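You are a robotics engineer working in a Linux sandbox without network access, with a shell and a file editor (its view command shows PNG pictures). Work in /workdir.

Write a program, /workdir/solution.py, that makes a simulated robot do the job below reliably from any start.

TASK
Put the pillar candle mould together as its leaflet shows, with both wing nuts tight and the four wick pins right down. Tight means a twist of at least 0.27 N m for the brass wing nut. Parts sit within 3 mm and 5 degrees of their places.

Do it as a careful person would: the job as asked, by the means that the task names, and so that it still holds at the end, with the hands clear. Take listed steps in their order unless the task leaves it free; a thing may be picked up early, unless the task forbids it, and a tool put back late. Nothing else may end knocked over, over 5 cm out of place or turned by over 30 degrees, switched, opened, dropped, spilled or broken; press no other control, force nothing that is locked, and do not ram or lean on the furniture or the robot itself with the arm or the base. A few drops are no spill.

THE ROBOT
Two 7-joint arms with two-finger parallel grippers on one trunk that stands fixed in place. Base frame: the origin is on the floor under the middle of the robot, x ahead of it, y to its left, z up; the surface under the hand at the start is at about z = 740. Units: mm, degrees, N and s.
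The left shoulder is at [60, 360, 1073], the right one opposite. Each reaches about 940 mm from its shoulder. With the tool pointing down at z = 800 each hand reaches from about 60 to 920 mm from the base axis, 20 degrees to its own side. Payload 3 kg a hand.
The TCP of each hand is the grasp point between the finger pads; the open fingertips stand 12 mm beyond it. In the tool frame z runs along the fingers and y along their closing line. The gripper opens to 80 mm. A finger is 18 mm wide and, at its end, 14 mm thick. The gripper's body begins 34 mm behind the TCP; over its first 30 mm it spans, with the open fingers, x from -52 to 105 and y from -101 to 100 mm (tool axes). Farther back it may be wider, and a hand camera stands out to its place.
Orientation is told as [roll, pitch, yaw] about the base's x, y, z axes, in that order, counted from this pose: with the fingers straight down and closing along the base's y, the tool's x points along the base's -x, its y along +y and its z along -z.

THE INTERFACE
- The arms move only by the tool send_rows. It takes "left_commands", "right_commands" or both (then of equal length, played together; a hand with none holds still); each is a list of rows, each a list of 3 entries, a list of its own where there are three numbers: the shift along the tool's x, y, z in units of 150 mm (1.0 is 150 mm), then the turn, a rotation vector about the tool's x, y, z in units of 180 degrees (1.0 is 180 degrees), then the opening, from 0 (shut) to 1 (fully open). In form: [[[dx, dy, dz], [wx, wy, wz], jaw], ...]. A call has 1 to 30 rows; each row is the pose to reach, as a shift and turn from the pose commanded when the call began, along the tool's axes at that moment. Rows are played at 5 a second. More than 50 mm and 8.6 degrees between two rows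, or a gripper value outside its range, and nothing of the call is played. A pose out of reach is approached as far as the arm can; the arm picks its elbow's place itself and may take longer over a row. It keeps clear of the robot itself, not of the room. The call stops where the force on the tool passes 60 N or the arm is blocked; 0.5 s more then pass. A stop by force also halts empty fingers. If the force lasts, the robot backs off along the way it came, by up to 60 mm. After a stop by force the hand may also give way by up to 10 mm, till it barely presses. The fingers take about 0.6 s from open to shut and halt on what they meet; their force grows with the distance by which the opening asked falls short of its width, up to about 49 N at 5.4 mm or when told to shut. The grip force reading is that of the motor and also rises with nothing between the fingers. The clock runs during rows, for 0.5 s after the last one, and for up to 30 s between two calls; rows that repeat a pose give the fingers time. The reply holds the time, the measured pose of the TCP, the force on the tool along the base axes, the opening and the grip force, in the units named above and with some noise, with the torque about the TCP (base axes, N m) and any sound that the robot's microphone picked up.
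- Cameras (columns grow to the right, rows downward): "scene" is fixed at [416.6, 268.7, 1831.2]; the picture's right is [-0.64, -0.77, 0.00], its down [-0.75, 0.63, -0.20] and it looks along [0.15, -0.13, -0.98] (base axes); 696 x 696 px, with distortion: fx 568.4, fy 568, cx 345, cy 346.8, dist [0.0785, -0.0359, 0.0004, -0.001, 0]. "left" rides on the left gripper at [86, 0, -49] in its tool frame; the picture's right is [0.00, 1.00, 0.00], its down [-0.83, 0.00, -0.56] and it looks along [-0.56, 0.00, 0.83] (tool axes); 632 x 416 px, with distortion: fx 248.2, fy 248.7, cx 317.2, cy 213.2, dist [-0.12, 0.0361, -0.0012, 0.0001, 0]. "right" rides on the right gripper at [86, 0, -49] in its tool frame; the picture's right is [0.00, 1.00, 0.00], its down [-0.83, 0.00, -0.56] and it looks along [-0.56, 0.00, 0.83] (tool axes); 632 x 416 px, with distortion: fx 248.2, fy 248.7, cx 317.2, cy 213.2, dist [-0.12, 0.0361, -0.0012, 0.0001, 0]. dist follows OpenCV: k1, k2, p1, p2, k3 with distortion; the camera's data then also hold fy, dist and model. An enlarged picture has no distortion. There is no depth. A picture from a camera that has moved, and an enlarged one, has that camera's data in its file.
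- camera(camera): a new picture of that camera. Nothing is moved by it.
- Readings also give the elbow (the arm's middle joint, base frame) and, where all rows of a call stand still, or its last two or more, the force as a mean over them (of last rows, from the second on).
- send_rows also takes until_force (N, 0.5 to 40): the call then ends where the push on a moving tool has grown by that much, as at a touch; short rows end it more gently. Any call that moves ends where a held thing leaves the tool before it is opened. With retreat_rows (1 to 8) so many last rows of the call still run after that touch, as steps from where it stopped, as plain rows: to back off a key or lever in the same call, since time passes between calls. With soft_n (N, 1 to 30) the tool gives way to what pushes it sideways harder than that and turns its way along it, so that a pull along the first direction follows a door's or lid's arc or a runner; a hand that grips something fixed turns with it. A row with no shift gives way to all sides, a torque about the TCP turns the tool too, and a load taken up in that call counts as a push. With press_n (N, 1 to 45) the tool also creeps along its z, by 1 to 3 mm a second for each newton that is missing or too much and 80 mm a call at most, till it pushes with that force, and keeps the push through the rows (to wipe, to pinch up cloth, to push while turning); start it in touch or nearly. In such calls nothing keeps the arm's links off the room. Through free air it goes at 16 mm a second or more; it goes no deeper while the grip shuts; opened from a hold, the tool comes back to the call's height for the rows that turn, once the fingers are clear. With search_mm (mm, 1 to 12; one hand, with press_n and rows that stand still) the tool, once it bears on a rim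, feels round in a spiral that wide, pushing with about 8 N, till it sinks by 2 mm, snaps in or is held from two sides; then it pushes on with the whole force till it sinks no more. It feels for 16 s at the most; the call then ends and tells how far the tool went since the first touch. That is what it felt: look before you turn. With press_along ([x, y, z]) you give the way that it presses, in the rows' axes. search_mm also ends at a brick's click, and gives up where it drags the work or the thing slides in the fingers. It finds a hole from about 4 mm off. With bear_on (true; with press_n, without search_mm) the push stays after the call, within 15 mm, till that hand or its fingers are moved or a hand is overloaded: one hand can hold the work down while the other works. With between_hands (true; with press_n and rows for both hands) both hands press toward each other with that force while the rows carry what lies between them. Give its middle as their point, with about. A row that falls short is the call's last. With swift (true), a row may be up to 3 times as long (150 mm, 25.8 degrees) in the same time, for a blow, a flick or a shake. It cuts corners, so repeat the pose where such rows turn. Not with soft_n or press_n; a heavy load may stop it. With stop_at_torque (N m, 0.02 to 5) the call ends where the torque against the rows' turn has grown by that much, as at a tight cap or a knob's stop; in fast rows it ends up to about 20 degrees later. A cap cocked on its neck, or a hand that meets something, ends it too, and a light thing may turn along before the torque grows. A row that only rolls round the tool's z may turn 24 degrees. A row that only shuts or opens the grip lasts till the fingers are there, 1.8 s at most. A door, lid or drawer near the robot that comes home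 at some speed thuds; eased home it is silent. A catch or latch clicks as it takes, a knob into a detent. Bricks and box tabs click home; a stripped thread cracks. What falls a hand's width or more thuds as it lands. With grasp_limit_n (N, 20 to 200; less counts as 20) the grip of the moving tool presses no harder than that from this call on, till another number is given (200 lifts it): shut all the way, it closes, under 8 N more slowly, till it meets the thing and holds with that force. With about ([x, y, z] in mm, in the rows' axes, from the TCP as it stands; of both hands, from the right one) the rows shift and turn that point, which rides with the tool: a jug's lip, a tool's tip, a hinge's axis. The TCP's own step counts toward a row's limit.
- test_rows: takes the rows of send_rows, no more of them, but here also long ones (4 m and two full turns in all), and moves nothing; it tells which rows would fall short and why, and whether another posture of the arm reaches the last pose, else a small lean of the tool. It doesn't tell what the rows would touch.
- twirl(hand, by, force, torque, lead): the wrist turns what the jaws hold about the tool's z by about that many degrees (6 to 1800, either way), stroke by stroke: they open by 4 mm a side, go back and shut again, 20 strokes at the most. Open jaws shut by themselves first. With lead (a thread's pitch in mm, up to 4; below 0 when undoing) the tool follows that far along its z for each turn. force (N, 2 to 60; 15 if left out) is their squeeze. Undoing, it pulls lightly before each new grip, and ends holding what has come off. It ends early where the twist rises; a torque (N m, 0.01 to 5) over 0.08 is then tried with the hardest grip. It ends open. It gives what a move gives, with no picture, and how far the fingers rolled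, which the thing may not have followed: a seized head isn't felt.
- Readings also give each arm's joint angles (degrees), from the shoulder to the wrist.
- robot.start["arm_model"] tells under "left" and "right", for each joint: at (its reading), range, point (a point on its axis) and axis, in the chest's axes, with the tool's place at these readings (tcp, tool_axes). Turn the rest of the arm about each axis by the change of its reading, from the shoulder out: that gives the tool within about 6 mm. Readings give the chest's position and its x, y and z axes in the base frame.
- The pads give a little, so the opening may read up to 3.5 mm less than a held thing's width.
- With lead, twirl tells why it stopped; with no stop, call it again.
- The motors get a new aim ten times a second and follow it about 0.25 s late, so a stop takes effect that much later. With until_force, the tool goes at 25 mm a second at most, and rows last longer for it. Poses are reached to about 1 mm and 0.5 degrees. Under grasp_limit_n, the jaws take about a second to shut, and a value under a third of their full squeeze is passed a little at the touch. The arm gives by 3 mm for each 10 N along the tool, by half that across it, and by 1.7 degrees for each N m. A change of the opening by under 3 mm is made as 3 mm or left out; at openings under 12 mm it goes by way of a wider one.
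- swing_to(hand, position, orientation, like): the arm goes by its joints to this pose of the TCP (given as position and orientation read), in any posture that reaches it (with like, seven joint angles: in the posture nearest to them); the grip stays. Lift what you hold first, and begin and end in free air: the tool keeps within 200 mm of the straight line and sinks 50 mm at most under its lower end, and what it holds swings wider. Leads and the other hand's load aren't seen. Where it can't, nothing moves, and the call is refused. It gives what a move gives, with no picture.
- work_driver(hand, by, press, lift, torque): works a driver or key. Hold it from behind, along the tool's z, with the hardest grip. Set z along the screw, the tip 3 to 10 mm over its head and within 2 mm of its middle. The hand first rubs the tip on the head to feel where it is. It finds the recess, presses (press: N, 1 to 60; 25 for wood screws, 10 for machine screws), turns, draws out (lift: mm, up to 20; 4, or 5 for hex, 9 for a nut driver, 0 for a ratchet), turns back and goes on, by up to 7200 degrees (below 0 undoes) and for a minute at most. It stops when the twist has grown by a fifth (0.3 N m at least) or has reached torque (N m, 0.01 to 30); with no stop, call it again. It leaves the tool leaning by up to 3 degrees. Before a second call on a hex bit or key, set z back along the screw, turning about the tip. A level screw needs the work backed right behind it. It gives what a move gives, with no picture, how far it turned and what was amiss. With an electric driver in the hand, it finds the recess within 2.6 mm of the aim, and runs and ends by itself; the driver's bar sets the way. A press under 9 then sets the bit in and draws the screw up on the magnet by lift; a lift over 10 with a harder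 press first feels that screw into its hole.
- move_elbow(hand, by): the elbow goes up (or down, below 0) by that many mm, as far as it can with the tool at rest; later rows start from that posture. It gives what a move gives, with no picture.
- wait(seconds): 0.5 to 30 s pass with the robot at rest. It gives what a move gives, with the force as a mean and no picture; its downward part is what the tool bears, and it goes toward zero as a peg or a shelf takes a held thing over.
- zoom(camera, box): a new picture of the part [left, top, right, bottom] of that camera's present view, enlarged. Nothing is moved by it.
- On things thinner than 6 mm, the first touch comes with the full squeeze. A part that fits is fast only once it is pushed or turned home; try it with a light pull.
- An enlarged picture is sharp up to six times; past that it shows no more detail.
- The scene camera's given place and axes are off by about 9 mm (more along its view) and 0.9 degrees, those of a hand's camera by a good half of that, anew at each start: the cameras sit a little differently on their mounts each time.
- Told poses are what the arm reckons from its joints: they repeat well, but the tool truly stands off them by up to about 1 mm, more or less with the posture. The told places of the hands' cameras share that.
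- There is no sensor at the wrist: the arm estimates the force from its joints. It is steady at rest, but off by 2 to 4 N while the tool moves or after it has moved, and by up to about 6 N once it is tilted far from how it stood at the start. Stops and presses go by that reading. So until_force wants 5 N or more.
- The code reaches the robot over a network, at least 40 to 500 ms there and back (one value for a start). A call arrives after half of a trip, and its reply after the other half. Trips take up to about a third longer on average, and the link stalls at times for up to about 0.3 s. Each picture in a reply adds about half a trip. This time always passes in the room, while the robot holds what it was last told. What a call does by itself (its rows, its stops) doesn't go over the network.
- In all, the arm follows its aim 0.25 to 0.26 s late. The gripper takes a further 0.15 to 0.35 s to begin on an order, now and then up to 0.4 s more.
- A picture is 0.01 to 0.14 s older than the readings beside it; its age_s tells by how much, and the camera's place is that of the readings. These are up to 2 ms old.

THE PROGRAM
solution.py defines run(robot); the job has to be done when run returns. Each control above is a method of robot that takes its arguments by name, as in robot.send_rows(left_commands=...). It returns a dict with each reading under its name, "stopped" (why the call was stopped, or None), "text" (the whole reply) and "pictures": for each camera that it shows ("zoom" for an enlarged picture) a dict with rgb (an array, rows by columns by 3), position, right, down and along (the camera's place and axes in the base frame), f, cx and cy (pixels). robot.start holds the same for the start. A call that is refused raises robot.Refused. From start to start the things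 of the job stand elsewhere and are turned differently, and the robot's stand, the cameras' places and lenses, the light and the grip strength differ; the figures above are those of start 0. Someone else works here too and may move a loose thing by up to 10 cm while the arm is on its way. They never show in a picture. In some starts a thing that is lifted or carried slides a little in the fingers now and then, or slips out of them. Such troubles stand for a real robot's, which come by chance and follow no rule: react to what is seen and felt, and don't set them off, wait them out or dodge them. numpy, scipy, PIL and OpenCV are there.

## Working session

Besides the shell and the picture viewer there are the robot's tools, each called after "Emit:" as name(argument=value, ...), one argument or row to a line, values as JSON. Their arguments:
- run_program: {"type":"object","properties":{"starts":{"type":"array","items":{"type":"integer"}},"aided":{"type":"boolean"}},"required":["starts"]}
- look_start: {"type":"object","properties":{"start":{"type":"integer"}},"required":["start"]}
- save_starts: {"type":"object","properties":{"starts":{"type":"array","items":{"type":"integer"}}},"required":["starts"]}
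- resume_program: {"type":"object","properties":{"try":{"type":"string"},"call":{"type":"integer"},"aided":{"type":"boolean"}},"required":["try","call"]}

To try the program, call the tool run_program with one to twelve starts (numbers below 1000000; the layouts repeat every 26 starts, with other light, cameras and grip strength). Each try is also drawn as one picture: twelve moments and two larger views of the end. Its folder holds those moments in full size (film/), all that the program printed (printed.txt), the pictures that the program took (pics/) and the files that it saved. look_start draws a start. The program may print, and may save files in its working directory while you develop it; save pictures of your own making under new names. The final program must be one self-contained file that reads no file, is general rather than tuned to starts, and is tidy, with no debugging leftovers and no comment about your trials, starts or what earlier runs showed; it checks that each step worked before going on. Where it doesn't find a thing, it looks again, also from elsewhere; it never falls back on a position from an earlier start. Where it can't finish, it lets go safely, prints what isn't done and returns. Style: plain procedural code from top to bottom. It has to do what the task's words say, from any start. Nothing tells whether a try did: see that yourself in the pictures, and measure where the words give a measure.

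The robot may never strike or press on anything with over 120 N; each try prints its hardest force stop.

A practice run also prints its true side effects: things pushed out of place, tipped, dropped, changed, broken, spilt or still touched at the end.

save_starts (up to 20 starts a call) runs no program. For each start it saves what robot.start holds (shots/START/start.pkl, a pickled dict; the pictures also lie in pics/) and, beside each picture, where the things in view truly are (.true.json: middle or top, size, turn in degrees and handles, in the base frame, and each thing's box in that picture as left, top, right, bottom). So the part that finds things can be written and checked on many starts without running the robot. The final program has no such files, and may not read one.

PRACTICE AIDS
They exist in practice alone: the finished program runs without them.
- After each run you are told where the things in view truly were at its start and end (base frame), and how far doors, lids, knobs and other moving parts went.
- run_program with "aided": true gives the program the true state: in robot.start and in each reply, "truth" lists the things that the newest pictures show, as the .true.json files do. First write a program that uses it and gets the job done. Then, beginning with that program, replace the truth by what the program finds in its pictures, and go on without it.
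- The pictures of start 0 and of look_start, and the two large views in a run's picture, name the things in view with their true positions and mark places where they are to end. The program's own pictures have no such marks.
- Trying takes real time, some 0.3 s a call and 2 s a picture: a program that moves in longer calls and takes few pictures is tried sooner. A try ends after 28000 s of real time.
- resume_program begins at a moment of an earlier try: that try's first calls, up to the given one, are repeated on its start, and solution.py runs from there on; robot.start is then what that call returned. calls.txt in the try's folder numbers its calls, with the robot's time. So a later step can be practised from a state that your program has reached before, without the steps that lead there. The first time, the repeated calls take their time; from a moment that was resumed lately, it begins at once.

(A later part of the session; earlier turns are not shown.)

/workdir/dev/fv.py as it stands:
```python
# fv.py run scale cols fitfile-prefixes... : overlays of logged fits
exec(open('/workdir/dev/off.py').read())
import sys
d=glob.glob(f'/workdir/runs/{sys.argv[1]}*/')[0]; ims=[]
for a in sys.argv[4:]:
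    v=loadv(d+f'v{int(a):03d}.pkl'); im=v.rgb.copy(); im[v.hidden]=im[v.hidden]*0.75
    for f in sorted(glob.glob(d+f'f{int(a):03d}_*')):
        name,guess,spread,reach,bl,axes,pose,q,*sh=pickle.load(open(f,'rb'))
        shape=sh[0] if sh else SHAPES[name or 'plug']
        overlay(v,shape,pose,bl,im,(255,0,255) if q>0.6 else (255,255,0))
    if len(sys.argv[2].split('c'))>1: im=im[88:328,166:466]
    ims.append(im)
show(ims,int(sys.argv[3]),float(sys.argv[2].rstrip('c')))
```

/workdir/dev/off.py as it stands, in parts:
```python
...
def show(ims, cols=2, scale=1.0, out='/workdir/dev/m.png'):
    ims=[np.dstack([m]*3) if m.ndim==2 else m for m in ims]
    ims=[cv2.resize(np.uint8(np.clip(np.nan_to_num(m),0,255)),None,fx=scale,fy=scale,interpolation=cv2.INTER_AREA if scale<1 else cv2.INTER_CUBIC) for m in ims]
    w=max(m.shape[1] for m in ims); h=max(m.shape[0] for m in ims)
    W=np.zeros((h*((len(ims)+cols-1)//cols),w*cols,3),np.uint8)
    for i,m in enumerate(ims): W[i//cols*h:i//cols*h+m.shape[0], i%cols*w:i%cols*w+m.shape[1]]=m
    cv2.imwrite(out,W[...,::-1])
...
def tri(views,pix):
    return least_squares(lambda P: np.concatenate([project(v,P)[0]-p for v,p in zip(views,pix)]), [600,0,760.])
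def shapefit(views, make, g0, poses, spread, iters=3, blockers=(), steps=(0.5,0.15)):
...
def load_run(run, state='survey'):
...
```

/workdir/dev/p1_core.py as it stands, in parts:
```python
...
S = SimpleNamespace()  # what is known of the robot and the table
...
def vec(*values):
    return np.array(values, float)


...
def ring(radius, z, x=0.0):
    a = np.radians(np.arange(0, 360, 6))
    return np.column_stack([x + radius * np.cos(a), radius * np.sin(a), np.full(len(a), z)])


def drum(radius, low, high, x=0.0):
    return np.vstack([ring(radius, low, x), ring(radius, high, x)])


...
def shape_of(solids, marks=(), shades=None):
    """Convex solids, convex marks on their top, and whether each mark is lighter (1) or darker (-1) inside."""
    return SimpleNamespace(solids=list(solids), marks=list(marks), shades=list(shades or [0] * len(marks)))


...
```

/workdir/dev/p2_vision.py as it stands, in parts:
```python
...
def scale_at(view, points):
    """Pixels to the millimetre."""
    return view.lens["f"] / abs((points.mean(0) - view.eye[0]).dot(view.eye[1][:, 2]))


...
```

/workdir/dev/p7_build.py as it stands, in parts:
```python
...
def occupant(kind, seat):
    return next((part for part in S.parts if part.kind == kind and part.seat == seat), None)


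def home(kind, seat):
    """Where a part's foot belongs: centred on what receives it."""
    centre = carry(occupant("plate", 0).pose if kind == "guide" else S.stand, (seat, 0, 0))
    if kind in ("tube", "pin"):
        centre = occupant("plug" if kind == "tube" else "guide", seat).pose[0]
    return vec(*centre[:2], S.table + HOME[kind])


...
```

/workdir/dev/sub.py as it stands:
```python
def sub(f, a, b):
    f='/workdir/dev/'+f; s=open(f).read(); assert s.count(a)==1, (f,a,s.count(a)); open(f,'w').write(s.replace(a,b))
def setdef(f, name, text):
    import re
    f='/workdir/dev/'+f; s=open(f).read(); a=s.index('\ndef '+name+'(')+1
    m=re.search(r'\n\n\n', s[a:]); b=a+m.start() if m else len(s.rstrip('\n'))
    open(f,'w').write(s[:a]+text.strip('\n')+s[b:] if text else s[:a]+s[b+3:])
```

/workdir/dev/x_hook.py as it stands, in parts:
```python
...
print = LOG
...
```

```bash
cd /workdir && cat runs/035_start0/printed.txt | tail; grep -v '^    [lr] ' runs/035_start0/log.txt | cut -c1-200; sed -n 2,22p runs/035_start0/log.txt | cut -c1-220; tail -3 runs/035_start0/log.txt | cut -c1-200
```

```text
[('plate', 0.0), ('plug', 81.0), ('plug', -27.0), ('plug', 27.0), ('plug', -81.0), ('tube', -27.0), ('tube', 81.0), ('tube', 27.0), ('tube', -81.0), ('nut', -128.0), ('nut', None), ('guide', None), ('
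screw_down nut@[690.66 263.7  848.85]
  fit nut v0 q0.35 n21 d[-0.52  0.08  0.66] r[0.05 0.02 0.1 ]
TROUBLE the nut is not seen on its rod
look_at_mould 
  fit stand v1 q0.99 n150 d[ 0.64  0.61 -0.02] r[ 0.   -0.    0.19]
  fit stand v1 q0.99 n150 d[ 0.    0.   -0.02] r[ 0. -0.  0.]
  fit plate v1 q0.96 n459 d[-0.07  0.17  0.31] r[ 0.02 -0.29  0.05]
STATE nut t621.5
pick guide@[587.34 221.75 739.9 ]
  fit guide v3 q0.94 n169 d[-0.71 -0.11  0.34] r[-0.01 -0.05  0.75]
  fit guide v4 q0.91 n122 d[ 0.88 -0.08 -0.79] r[-0.13 -0.07  0.01]
insert guide@[585.67 221.28 741.03] -81.0 -69.854805585679
  fit guide v5 q0.87 n122 d[ 1.59  0.03 -0.77] r[-0.01  0.47 -0.01]
REST guide 1.9516283644215946 [-0.6 -0.7  1.1]
  fit guide v6 q0.95 n166 d[ 1.64 -0.72  0.58] r[-0.71 -0.34 -0.01]
pick guide@[462.34  66.45 739.9 ]
  fit guide v7 q0.94 n167 d[-0.74 -0.19  0.3 ] r[-0.04 -0.02 -0.26]
  fit guide v8 q0.93 n131 d[ 0.81 -0.01 -0.64] r[-0.06  0.06  0.01]
insert guide@[461.31  67.01 740.84] -27.0 -74.64814536564963
  fit guide v9 q0.89 n127 d[ 1.36  0.02 -0.7 ] r[ 0.09  0.37 -0.03]
REST guide 1.9365115927840861 [-0.1 -0.3  0.8]
  fit guide v10 q0.95 n163 d[ 0.52 -1.27  0.58] r[-0.7  -0.28 -0.33]
STATE guides t665.1
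pick pin@[666.23 -81.75 744.9 ]
  fit pin v11 q0.75 n59 d[-0.94 -1.38 -0.01] r[-0.24  0.85  0.09]
  fit pin v12 q0.49 n43 d[ 0.39 -0.45 -0.63] r[ 0.2   0.15 -0.01]
  fit pin v13 q0.85 n67 d[2.62 1.34 0.13] r[-0.58  1.32  0.01]
  fit pin v15 q0.82 n63 d[ 1.69  0.72 -0.52] r[-0.14  0.67  0.  ]
  fit pin v17 q0.88 n64 d[-0.16  0.52 -0.89] r[-0.14 -0.3   0.  ]
  fit pin v19 q0.89 n67 d[ 0.3   0.38 -0.46] r[ 0.02 -0.08 -0.  ]
STATE pin t685.3
insert pin@[686.54 220.38 856.62] -81.0 -69.88531016810018
  fit pin v21 q0.89 n65 d[-0.16  0.48 -0.66] r[-0.17 -0.37  0.01]
REST pin -5.317268341549266 [-0.6 -0.8  1.8]
press_down pin@[685.28 217.02 769.19]
PRESS 0.7000000000000455 [-1.2 -0.3 -0.3] None
  fit pin v23 q0.81 n36 d[ 0.36  0.59 -0.01] r[-0.26 -0.31  0.36]
pick pin@[621.79 -98.18 744.9 ]
  fit pin v24 q0.82 n62 d[ 1.76 -5.15 -0.01] r[-2.05 -0.89  0.22]
  fit pin v25 q0.66 n47 d[ 2.97 -0.49 -0.71] r[0.03 1.73 0.  ]
insert pin@[ 624.5  -100.51  745.6 ] -27.0 -116.74150031723386
  fit pin v26 q0.93 n69 d[ 2.5  -0.61 -1.32] r[ 0.55  1.   -0.02]
REST pin -4.969874923846078 [-0.7 -0.9  0.4]
press_down pin@[675.41 163.63 769.52]
PRESS 0.7000000000000455 [ 0.1 -0.8  0.9] None
  fit pin v27 q0.86 n35 d[1.02 0.2  0.05] r[-0.3   0.16  0.42]
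screw_down nut@[690.66 263.7  848.85]
    l 21r e[ 0.23 -0.14  0.1 ] p[690.4 263.4 907.2] a[-96.3   0.2   0. ] F[-1.8 -0.3  0.5] Tz-0.16 o18.6 g0.0 q[  68   65  -78  102   67   74 -123] t604.6 T529 c1   
    l 9r e[-0.08 -0.49  0.4 ] p[690.2 262.9 907.5] a[-158.9    0.1    0.1] F[-1.2 -0.8  0.5] Tz-0.16 o18.6 g0.0 q[  67   60  -73  102   62   69 -184] t607.2 T530 c1   
    l 2r e[ 0.02 -0.19  0.15] p[690.3 263.2 889. ] a[-158.8    0.1    0.2] F[-0.7 -0.5  0.7] Tz-0.21 o18.6 g0.0 q[  66   60  -71  102   63   68 -184] t608.4 T531 c1   
  fit nut v0 q0.35 n21 d[-0.52  0.08  0.66] r[0.05 0.02 0.1 ]
TROUBLE the nut is not seen on its rod
    l 2r e[-0.29  0.49  0.79] p[690.  263.8 889.7] a[-150.7   -0.2    0. ] F[-0.3 -1.   0. ] Tz-0.05 o18.6 g0.1 q[  66   61  -72  102   64   69 -177] t610.1 T533 c1   
    l 2r e[ 0.23  0.69 -0.43] p[690.4 264.2 928.8] a[-150.8   -0.1    0. ] F[-0.8 -0.7 -0.7] Tz-0.4 o18.6 g0.1 q[  68   59  -76  102   61   72 -176] t611.3 T533 c1   
look_at_mould 
    l 6r e[0.06 0.13 0.11] p[669.7 137.2 930. ] a[-189.1   -0.     0.1] F[-2.4  0.4 -1.7] Tz-0.18 o79.7 g0.0 q[  76   56  -72   99   57   70 -201] t613.2 T534 c1   
    l 21r e[ 0.36 -0.37 -0.34] p[670.  136.7 929.6] a[-32.6  -0.1  -0.1] F[-0.8 -0.7 -1.3] Tz-0.09 o79.7 g0.2 q[ 79  70 -83  98  71  81 -49] t618.7 T538 c1   
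    l 4r e[ 0.36 -0.27  0.16] p[670.  136.8 930.1] a[-9.4 -0.1 -0.1] F[-1.1 -0.3 -0.4] Tz-0.25 o79.7 g0.1 q[ 79  72 -84  98  73  82 -26] t620.3 T538 c1   
    l 2r e[ 0.36 -0.17  0.31] p[670.  136.9 930.2] a[-9.5 -0.1 -0.1] F[-1.3 -0.3 -0.4] Tz-0.25 o79.7 g0.0 q[ 79  72 -84  98  73  82 -26] t621.5 T539 c1   
  fit stand v1 q0.99 n150 d[ 0.64  0.61 -0.02] r[ 0.   -0.    0.19]
  fit stand v1 q0.99 n150 d[ 0.    0.   -0.02] r[ 0. -0.  0.]
  fit plate v1 q0.96 n459 d[-0.07  0.17  0.31] r[ 0.02 -0.29  0.05]
STATE nut t621.5
pick guide@[587.34 221.75 739.9 ]
    l 4r e[-0.34 -0.35 -0.12] p[587.  221.4 929.9] a[-9.5  0.1  0.4] F[-1.1 -2.3  0.6] Tz-0.2 o50.8 g0.0 q[ 90  69 -89 121  72  79 -38] t623.8 T541 c1   
    l 4r e[-0.14  0.65 -0.5 ] p[587.2 222.4 828.9] a[-9.5  0.2  0.4] F[-1.7 -0.3  1.3] Tz-0.27 o50.8 g0.1 q[ 87  74 -78 121  82  72 -40] t625.3 T542 c1   
  fit guide v3 q0.94 n169 d[-0.71 -0.11  0.34] r[-0.01 -0.05  0.75]
    l 2r e[-0.67 -1.05  0.1 ] p[674.3 162.2 884.3] a[-112.5   -0.3   -0.1] F[ 0.1  0.1 -1.4] Tz-0.16 o0.0 g37.4 q[  74   61  -71  101   64   68 -129] t742.5 T692 c3   
    l 2r e[-0.37  0.25  0.3 ] p[674.6 163.5 925.8] a[-112.5   -0.2   -0.2] F[-0.7 -0.6 -1. ] Tz-0.12 o40.0 g0.0 q[  75   59  -74  100   61   71 -128] t743.7 T692 c3   
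  fit pin v27 q0.86 n35 d[1.02 0.2  0.05] r[-0.3   0.16  0.42]
```

```bash
cd /workdir/dev; python3 fv.py 035 1.0 2 11 12 13 18 21 26 23 0
```

```text
(no output)
```

View /workdir/dev/m.png

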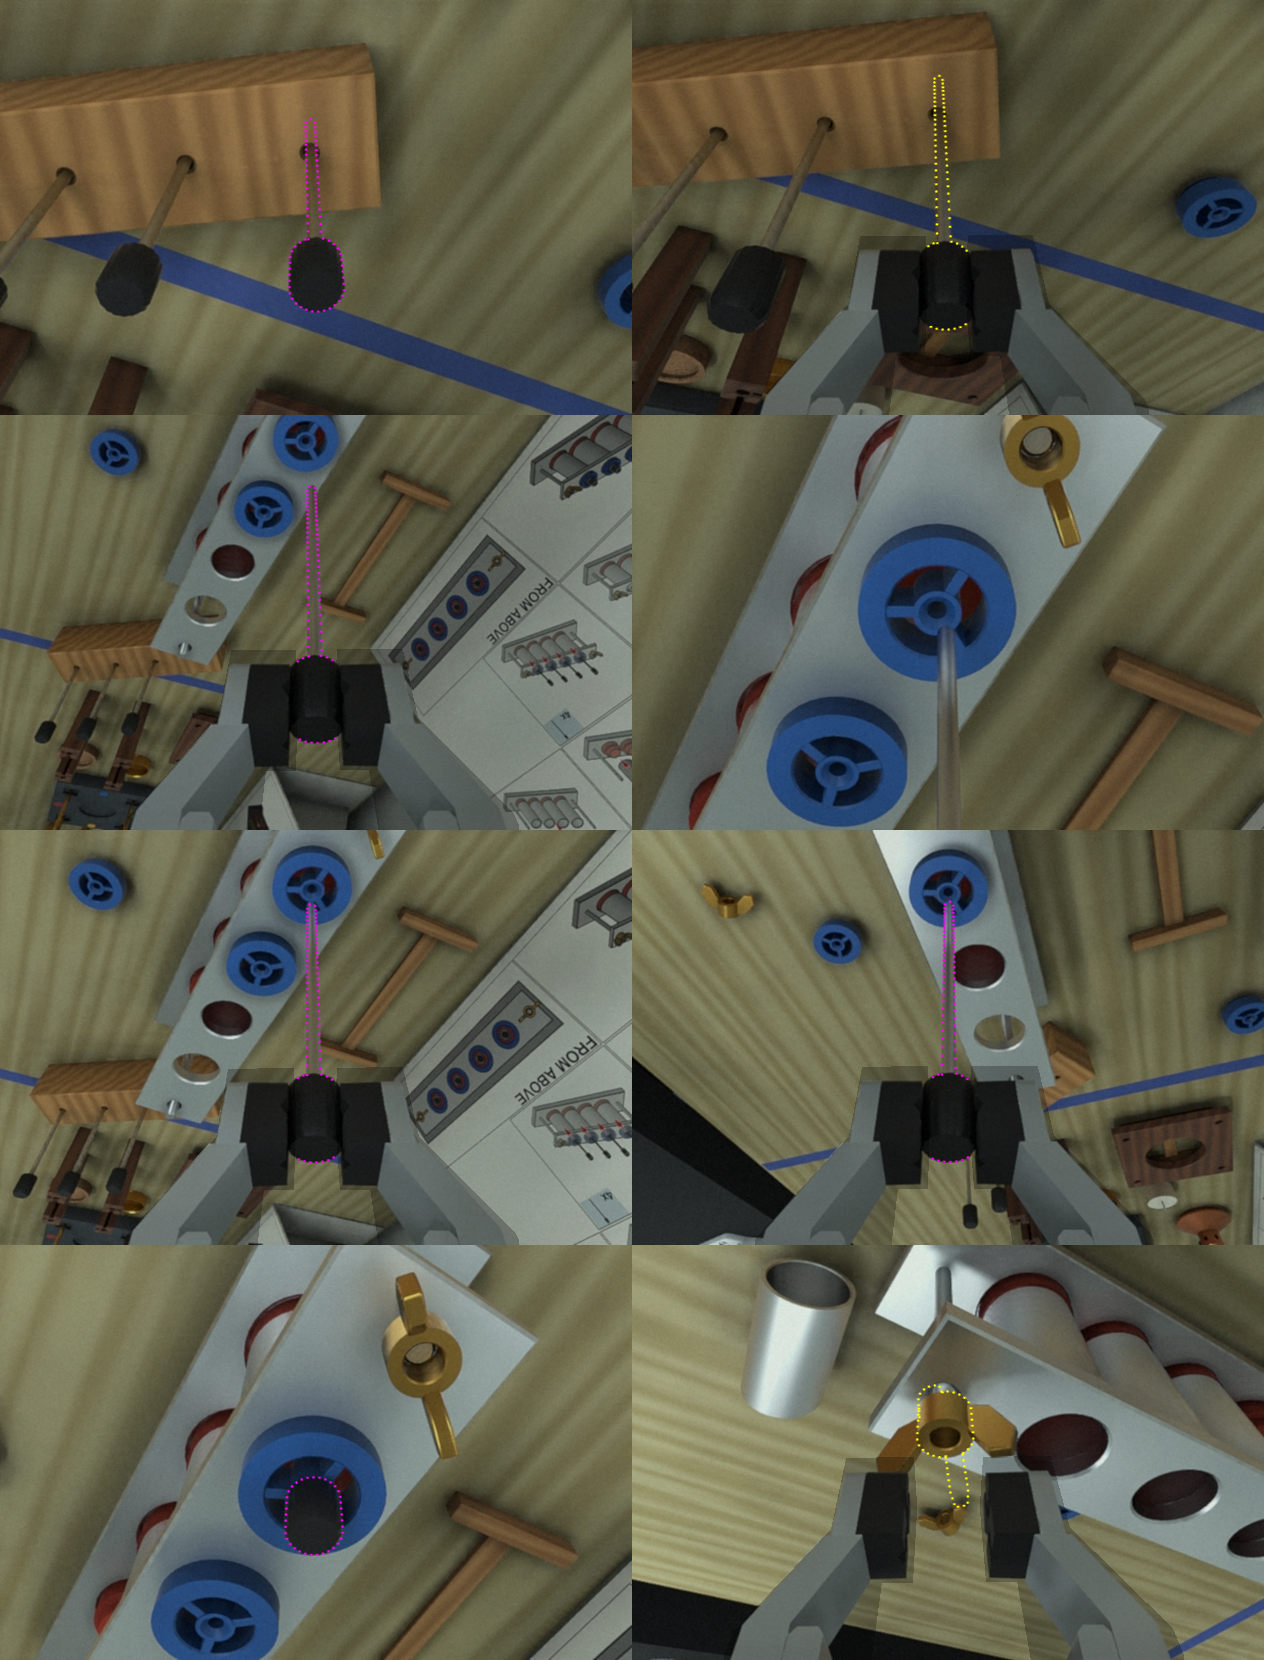

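```bash
cd /workdir/dev && python3 - <<'E'
exec(open('/workdir/dev/off.py').read())
V=load_run('035','pin')
v11,v12,v13,v21=V(11)[0],V(12)[0],V(13)[0],V(21)[0]
r=tri([v11,v12,v13,v21],[(186,163),(826-632,124),(157,665-415),(147,1102-830)]); print(r.x-[0,0,S.table], r.fun)
r=tri([v11,v12,v13,v21],[(66,176),(718-632,133),(119,666-415),(105,1104-830)]); print(r.x-[0,0,S.table], r.fun, scale_at(v11,r.x[None]))
# guide shape from several views
import pickle
vs=[V(i)[0] for i in (6,18,20,16,14)]
pose=occupant('guide',-81.).pose
make=lambda g: shape_of([drum(g[0],g[1],g[2])],[ring(g[0],g[2]),ring(g[3],g[4]),ring(g[5],g[6])])
pose=(vec(*home('guide',-81.)[:2],S.table+97.3),np.eye(3))
g,p=shapefit(vs,make,[19,6,15,11.9,14.4,5.9,15],[pose],(1,1,0.01,.1,.1,.1),steps=(0.3,0.1)); print(g,p[0][0]-pose[0])
vs=[V(i)[0] for i in (3,4)]
pose=(vec(586,221.5,S.table),np.eye(3))
g,p=shapefit(vs[:1],make,[19,6,15,11.9,14.4,5.9,15],[pose],(1,1,0.01,.1,.1,.1),steps=(0.3,0.1)); print(g,p[0][0]-pose[0])
g,p=shapefit(vs[1:],make,[19,6,15,11.9,14.4,5.9,15],[pose],(1,1,0.01,.1,.1,.1),steps=(0.3,0.1)); print(g,p[0][0]-pose[0])
show([cv2.resize(v11.rgb[120:200,140:340],None,fx=4,fy=4), V(24)[0].rgb, V(3)[0].rgb, V(4)[0].rgb],2)
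E
```

```text
[624.59 -99.42  40.61] [ 0.18  0.42  0.31 -0.17 -1.49 -4.27  0.01  3.2 ]
[ 584.35 -118.85   39.27] [-0.2  -0.16  1.46  0.12 -3.02 -2.67 -0.32  2.65] 2.765552082560593
[19.1  6.4 15.1 12.  14.6  6.  15.4] [ 1.54 -0.45  0.  ]
[19.1  6.2 15.2 11.9 14.5  6.1 15.2] [0.79 0.13 0.  ]
[19.2  5.7 15.1 11.9 14.5  5.9 15.1] [ 1.24 -0.51  0.  ]
```

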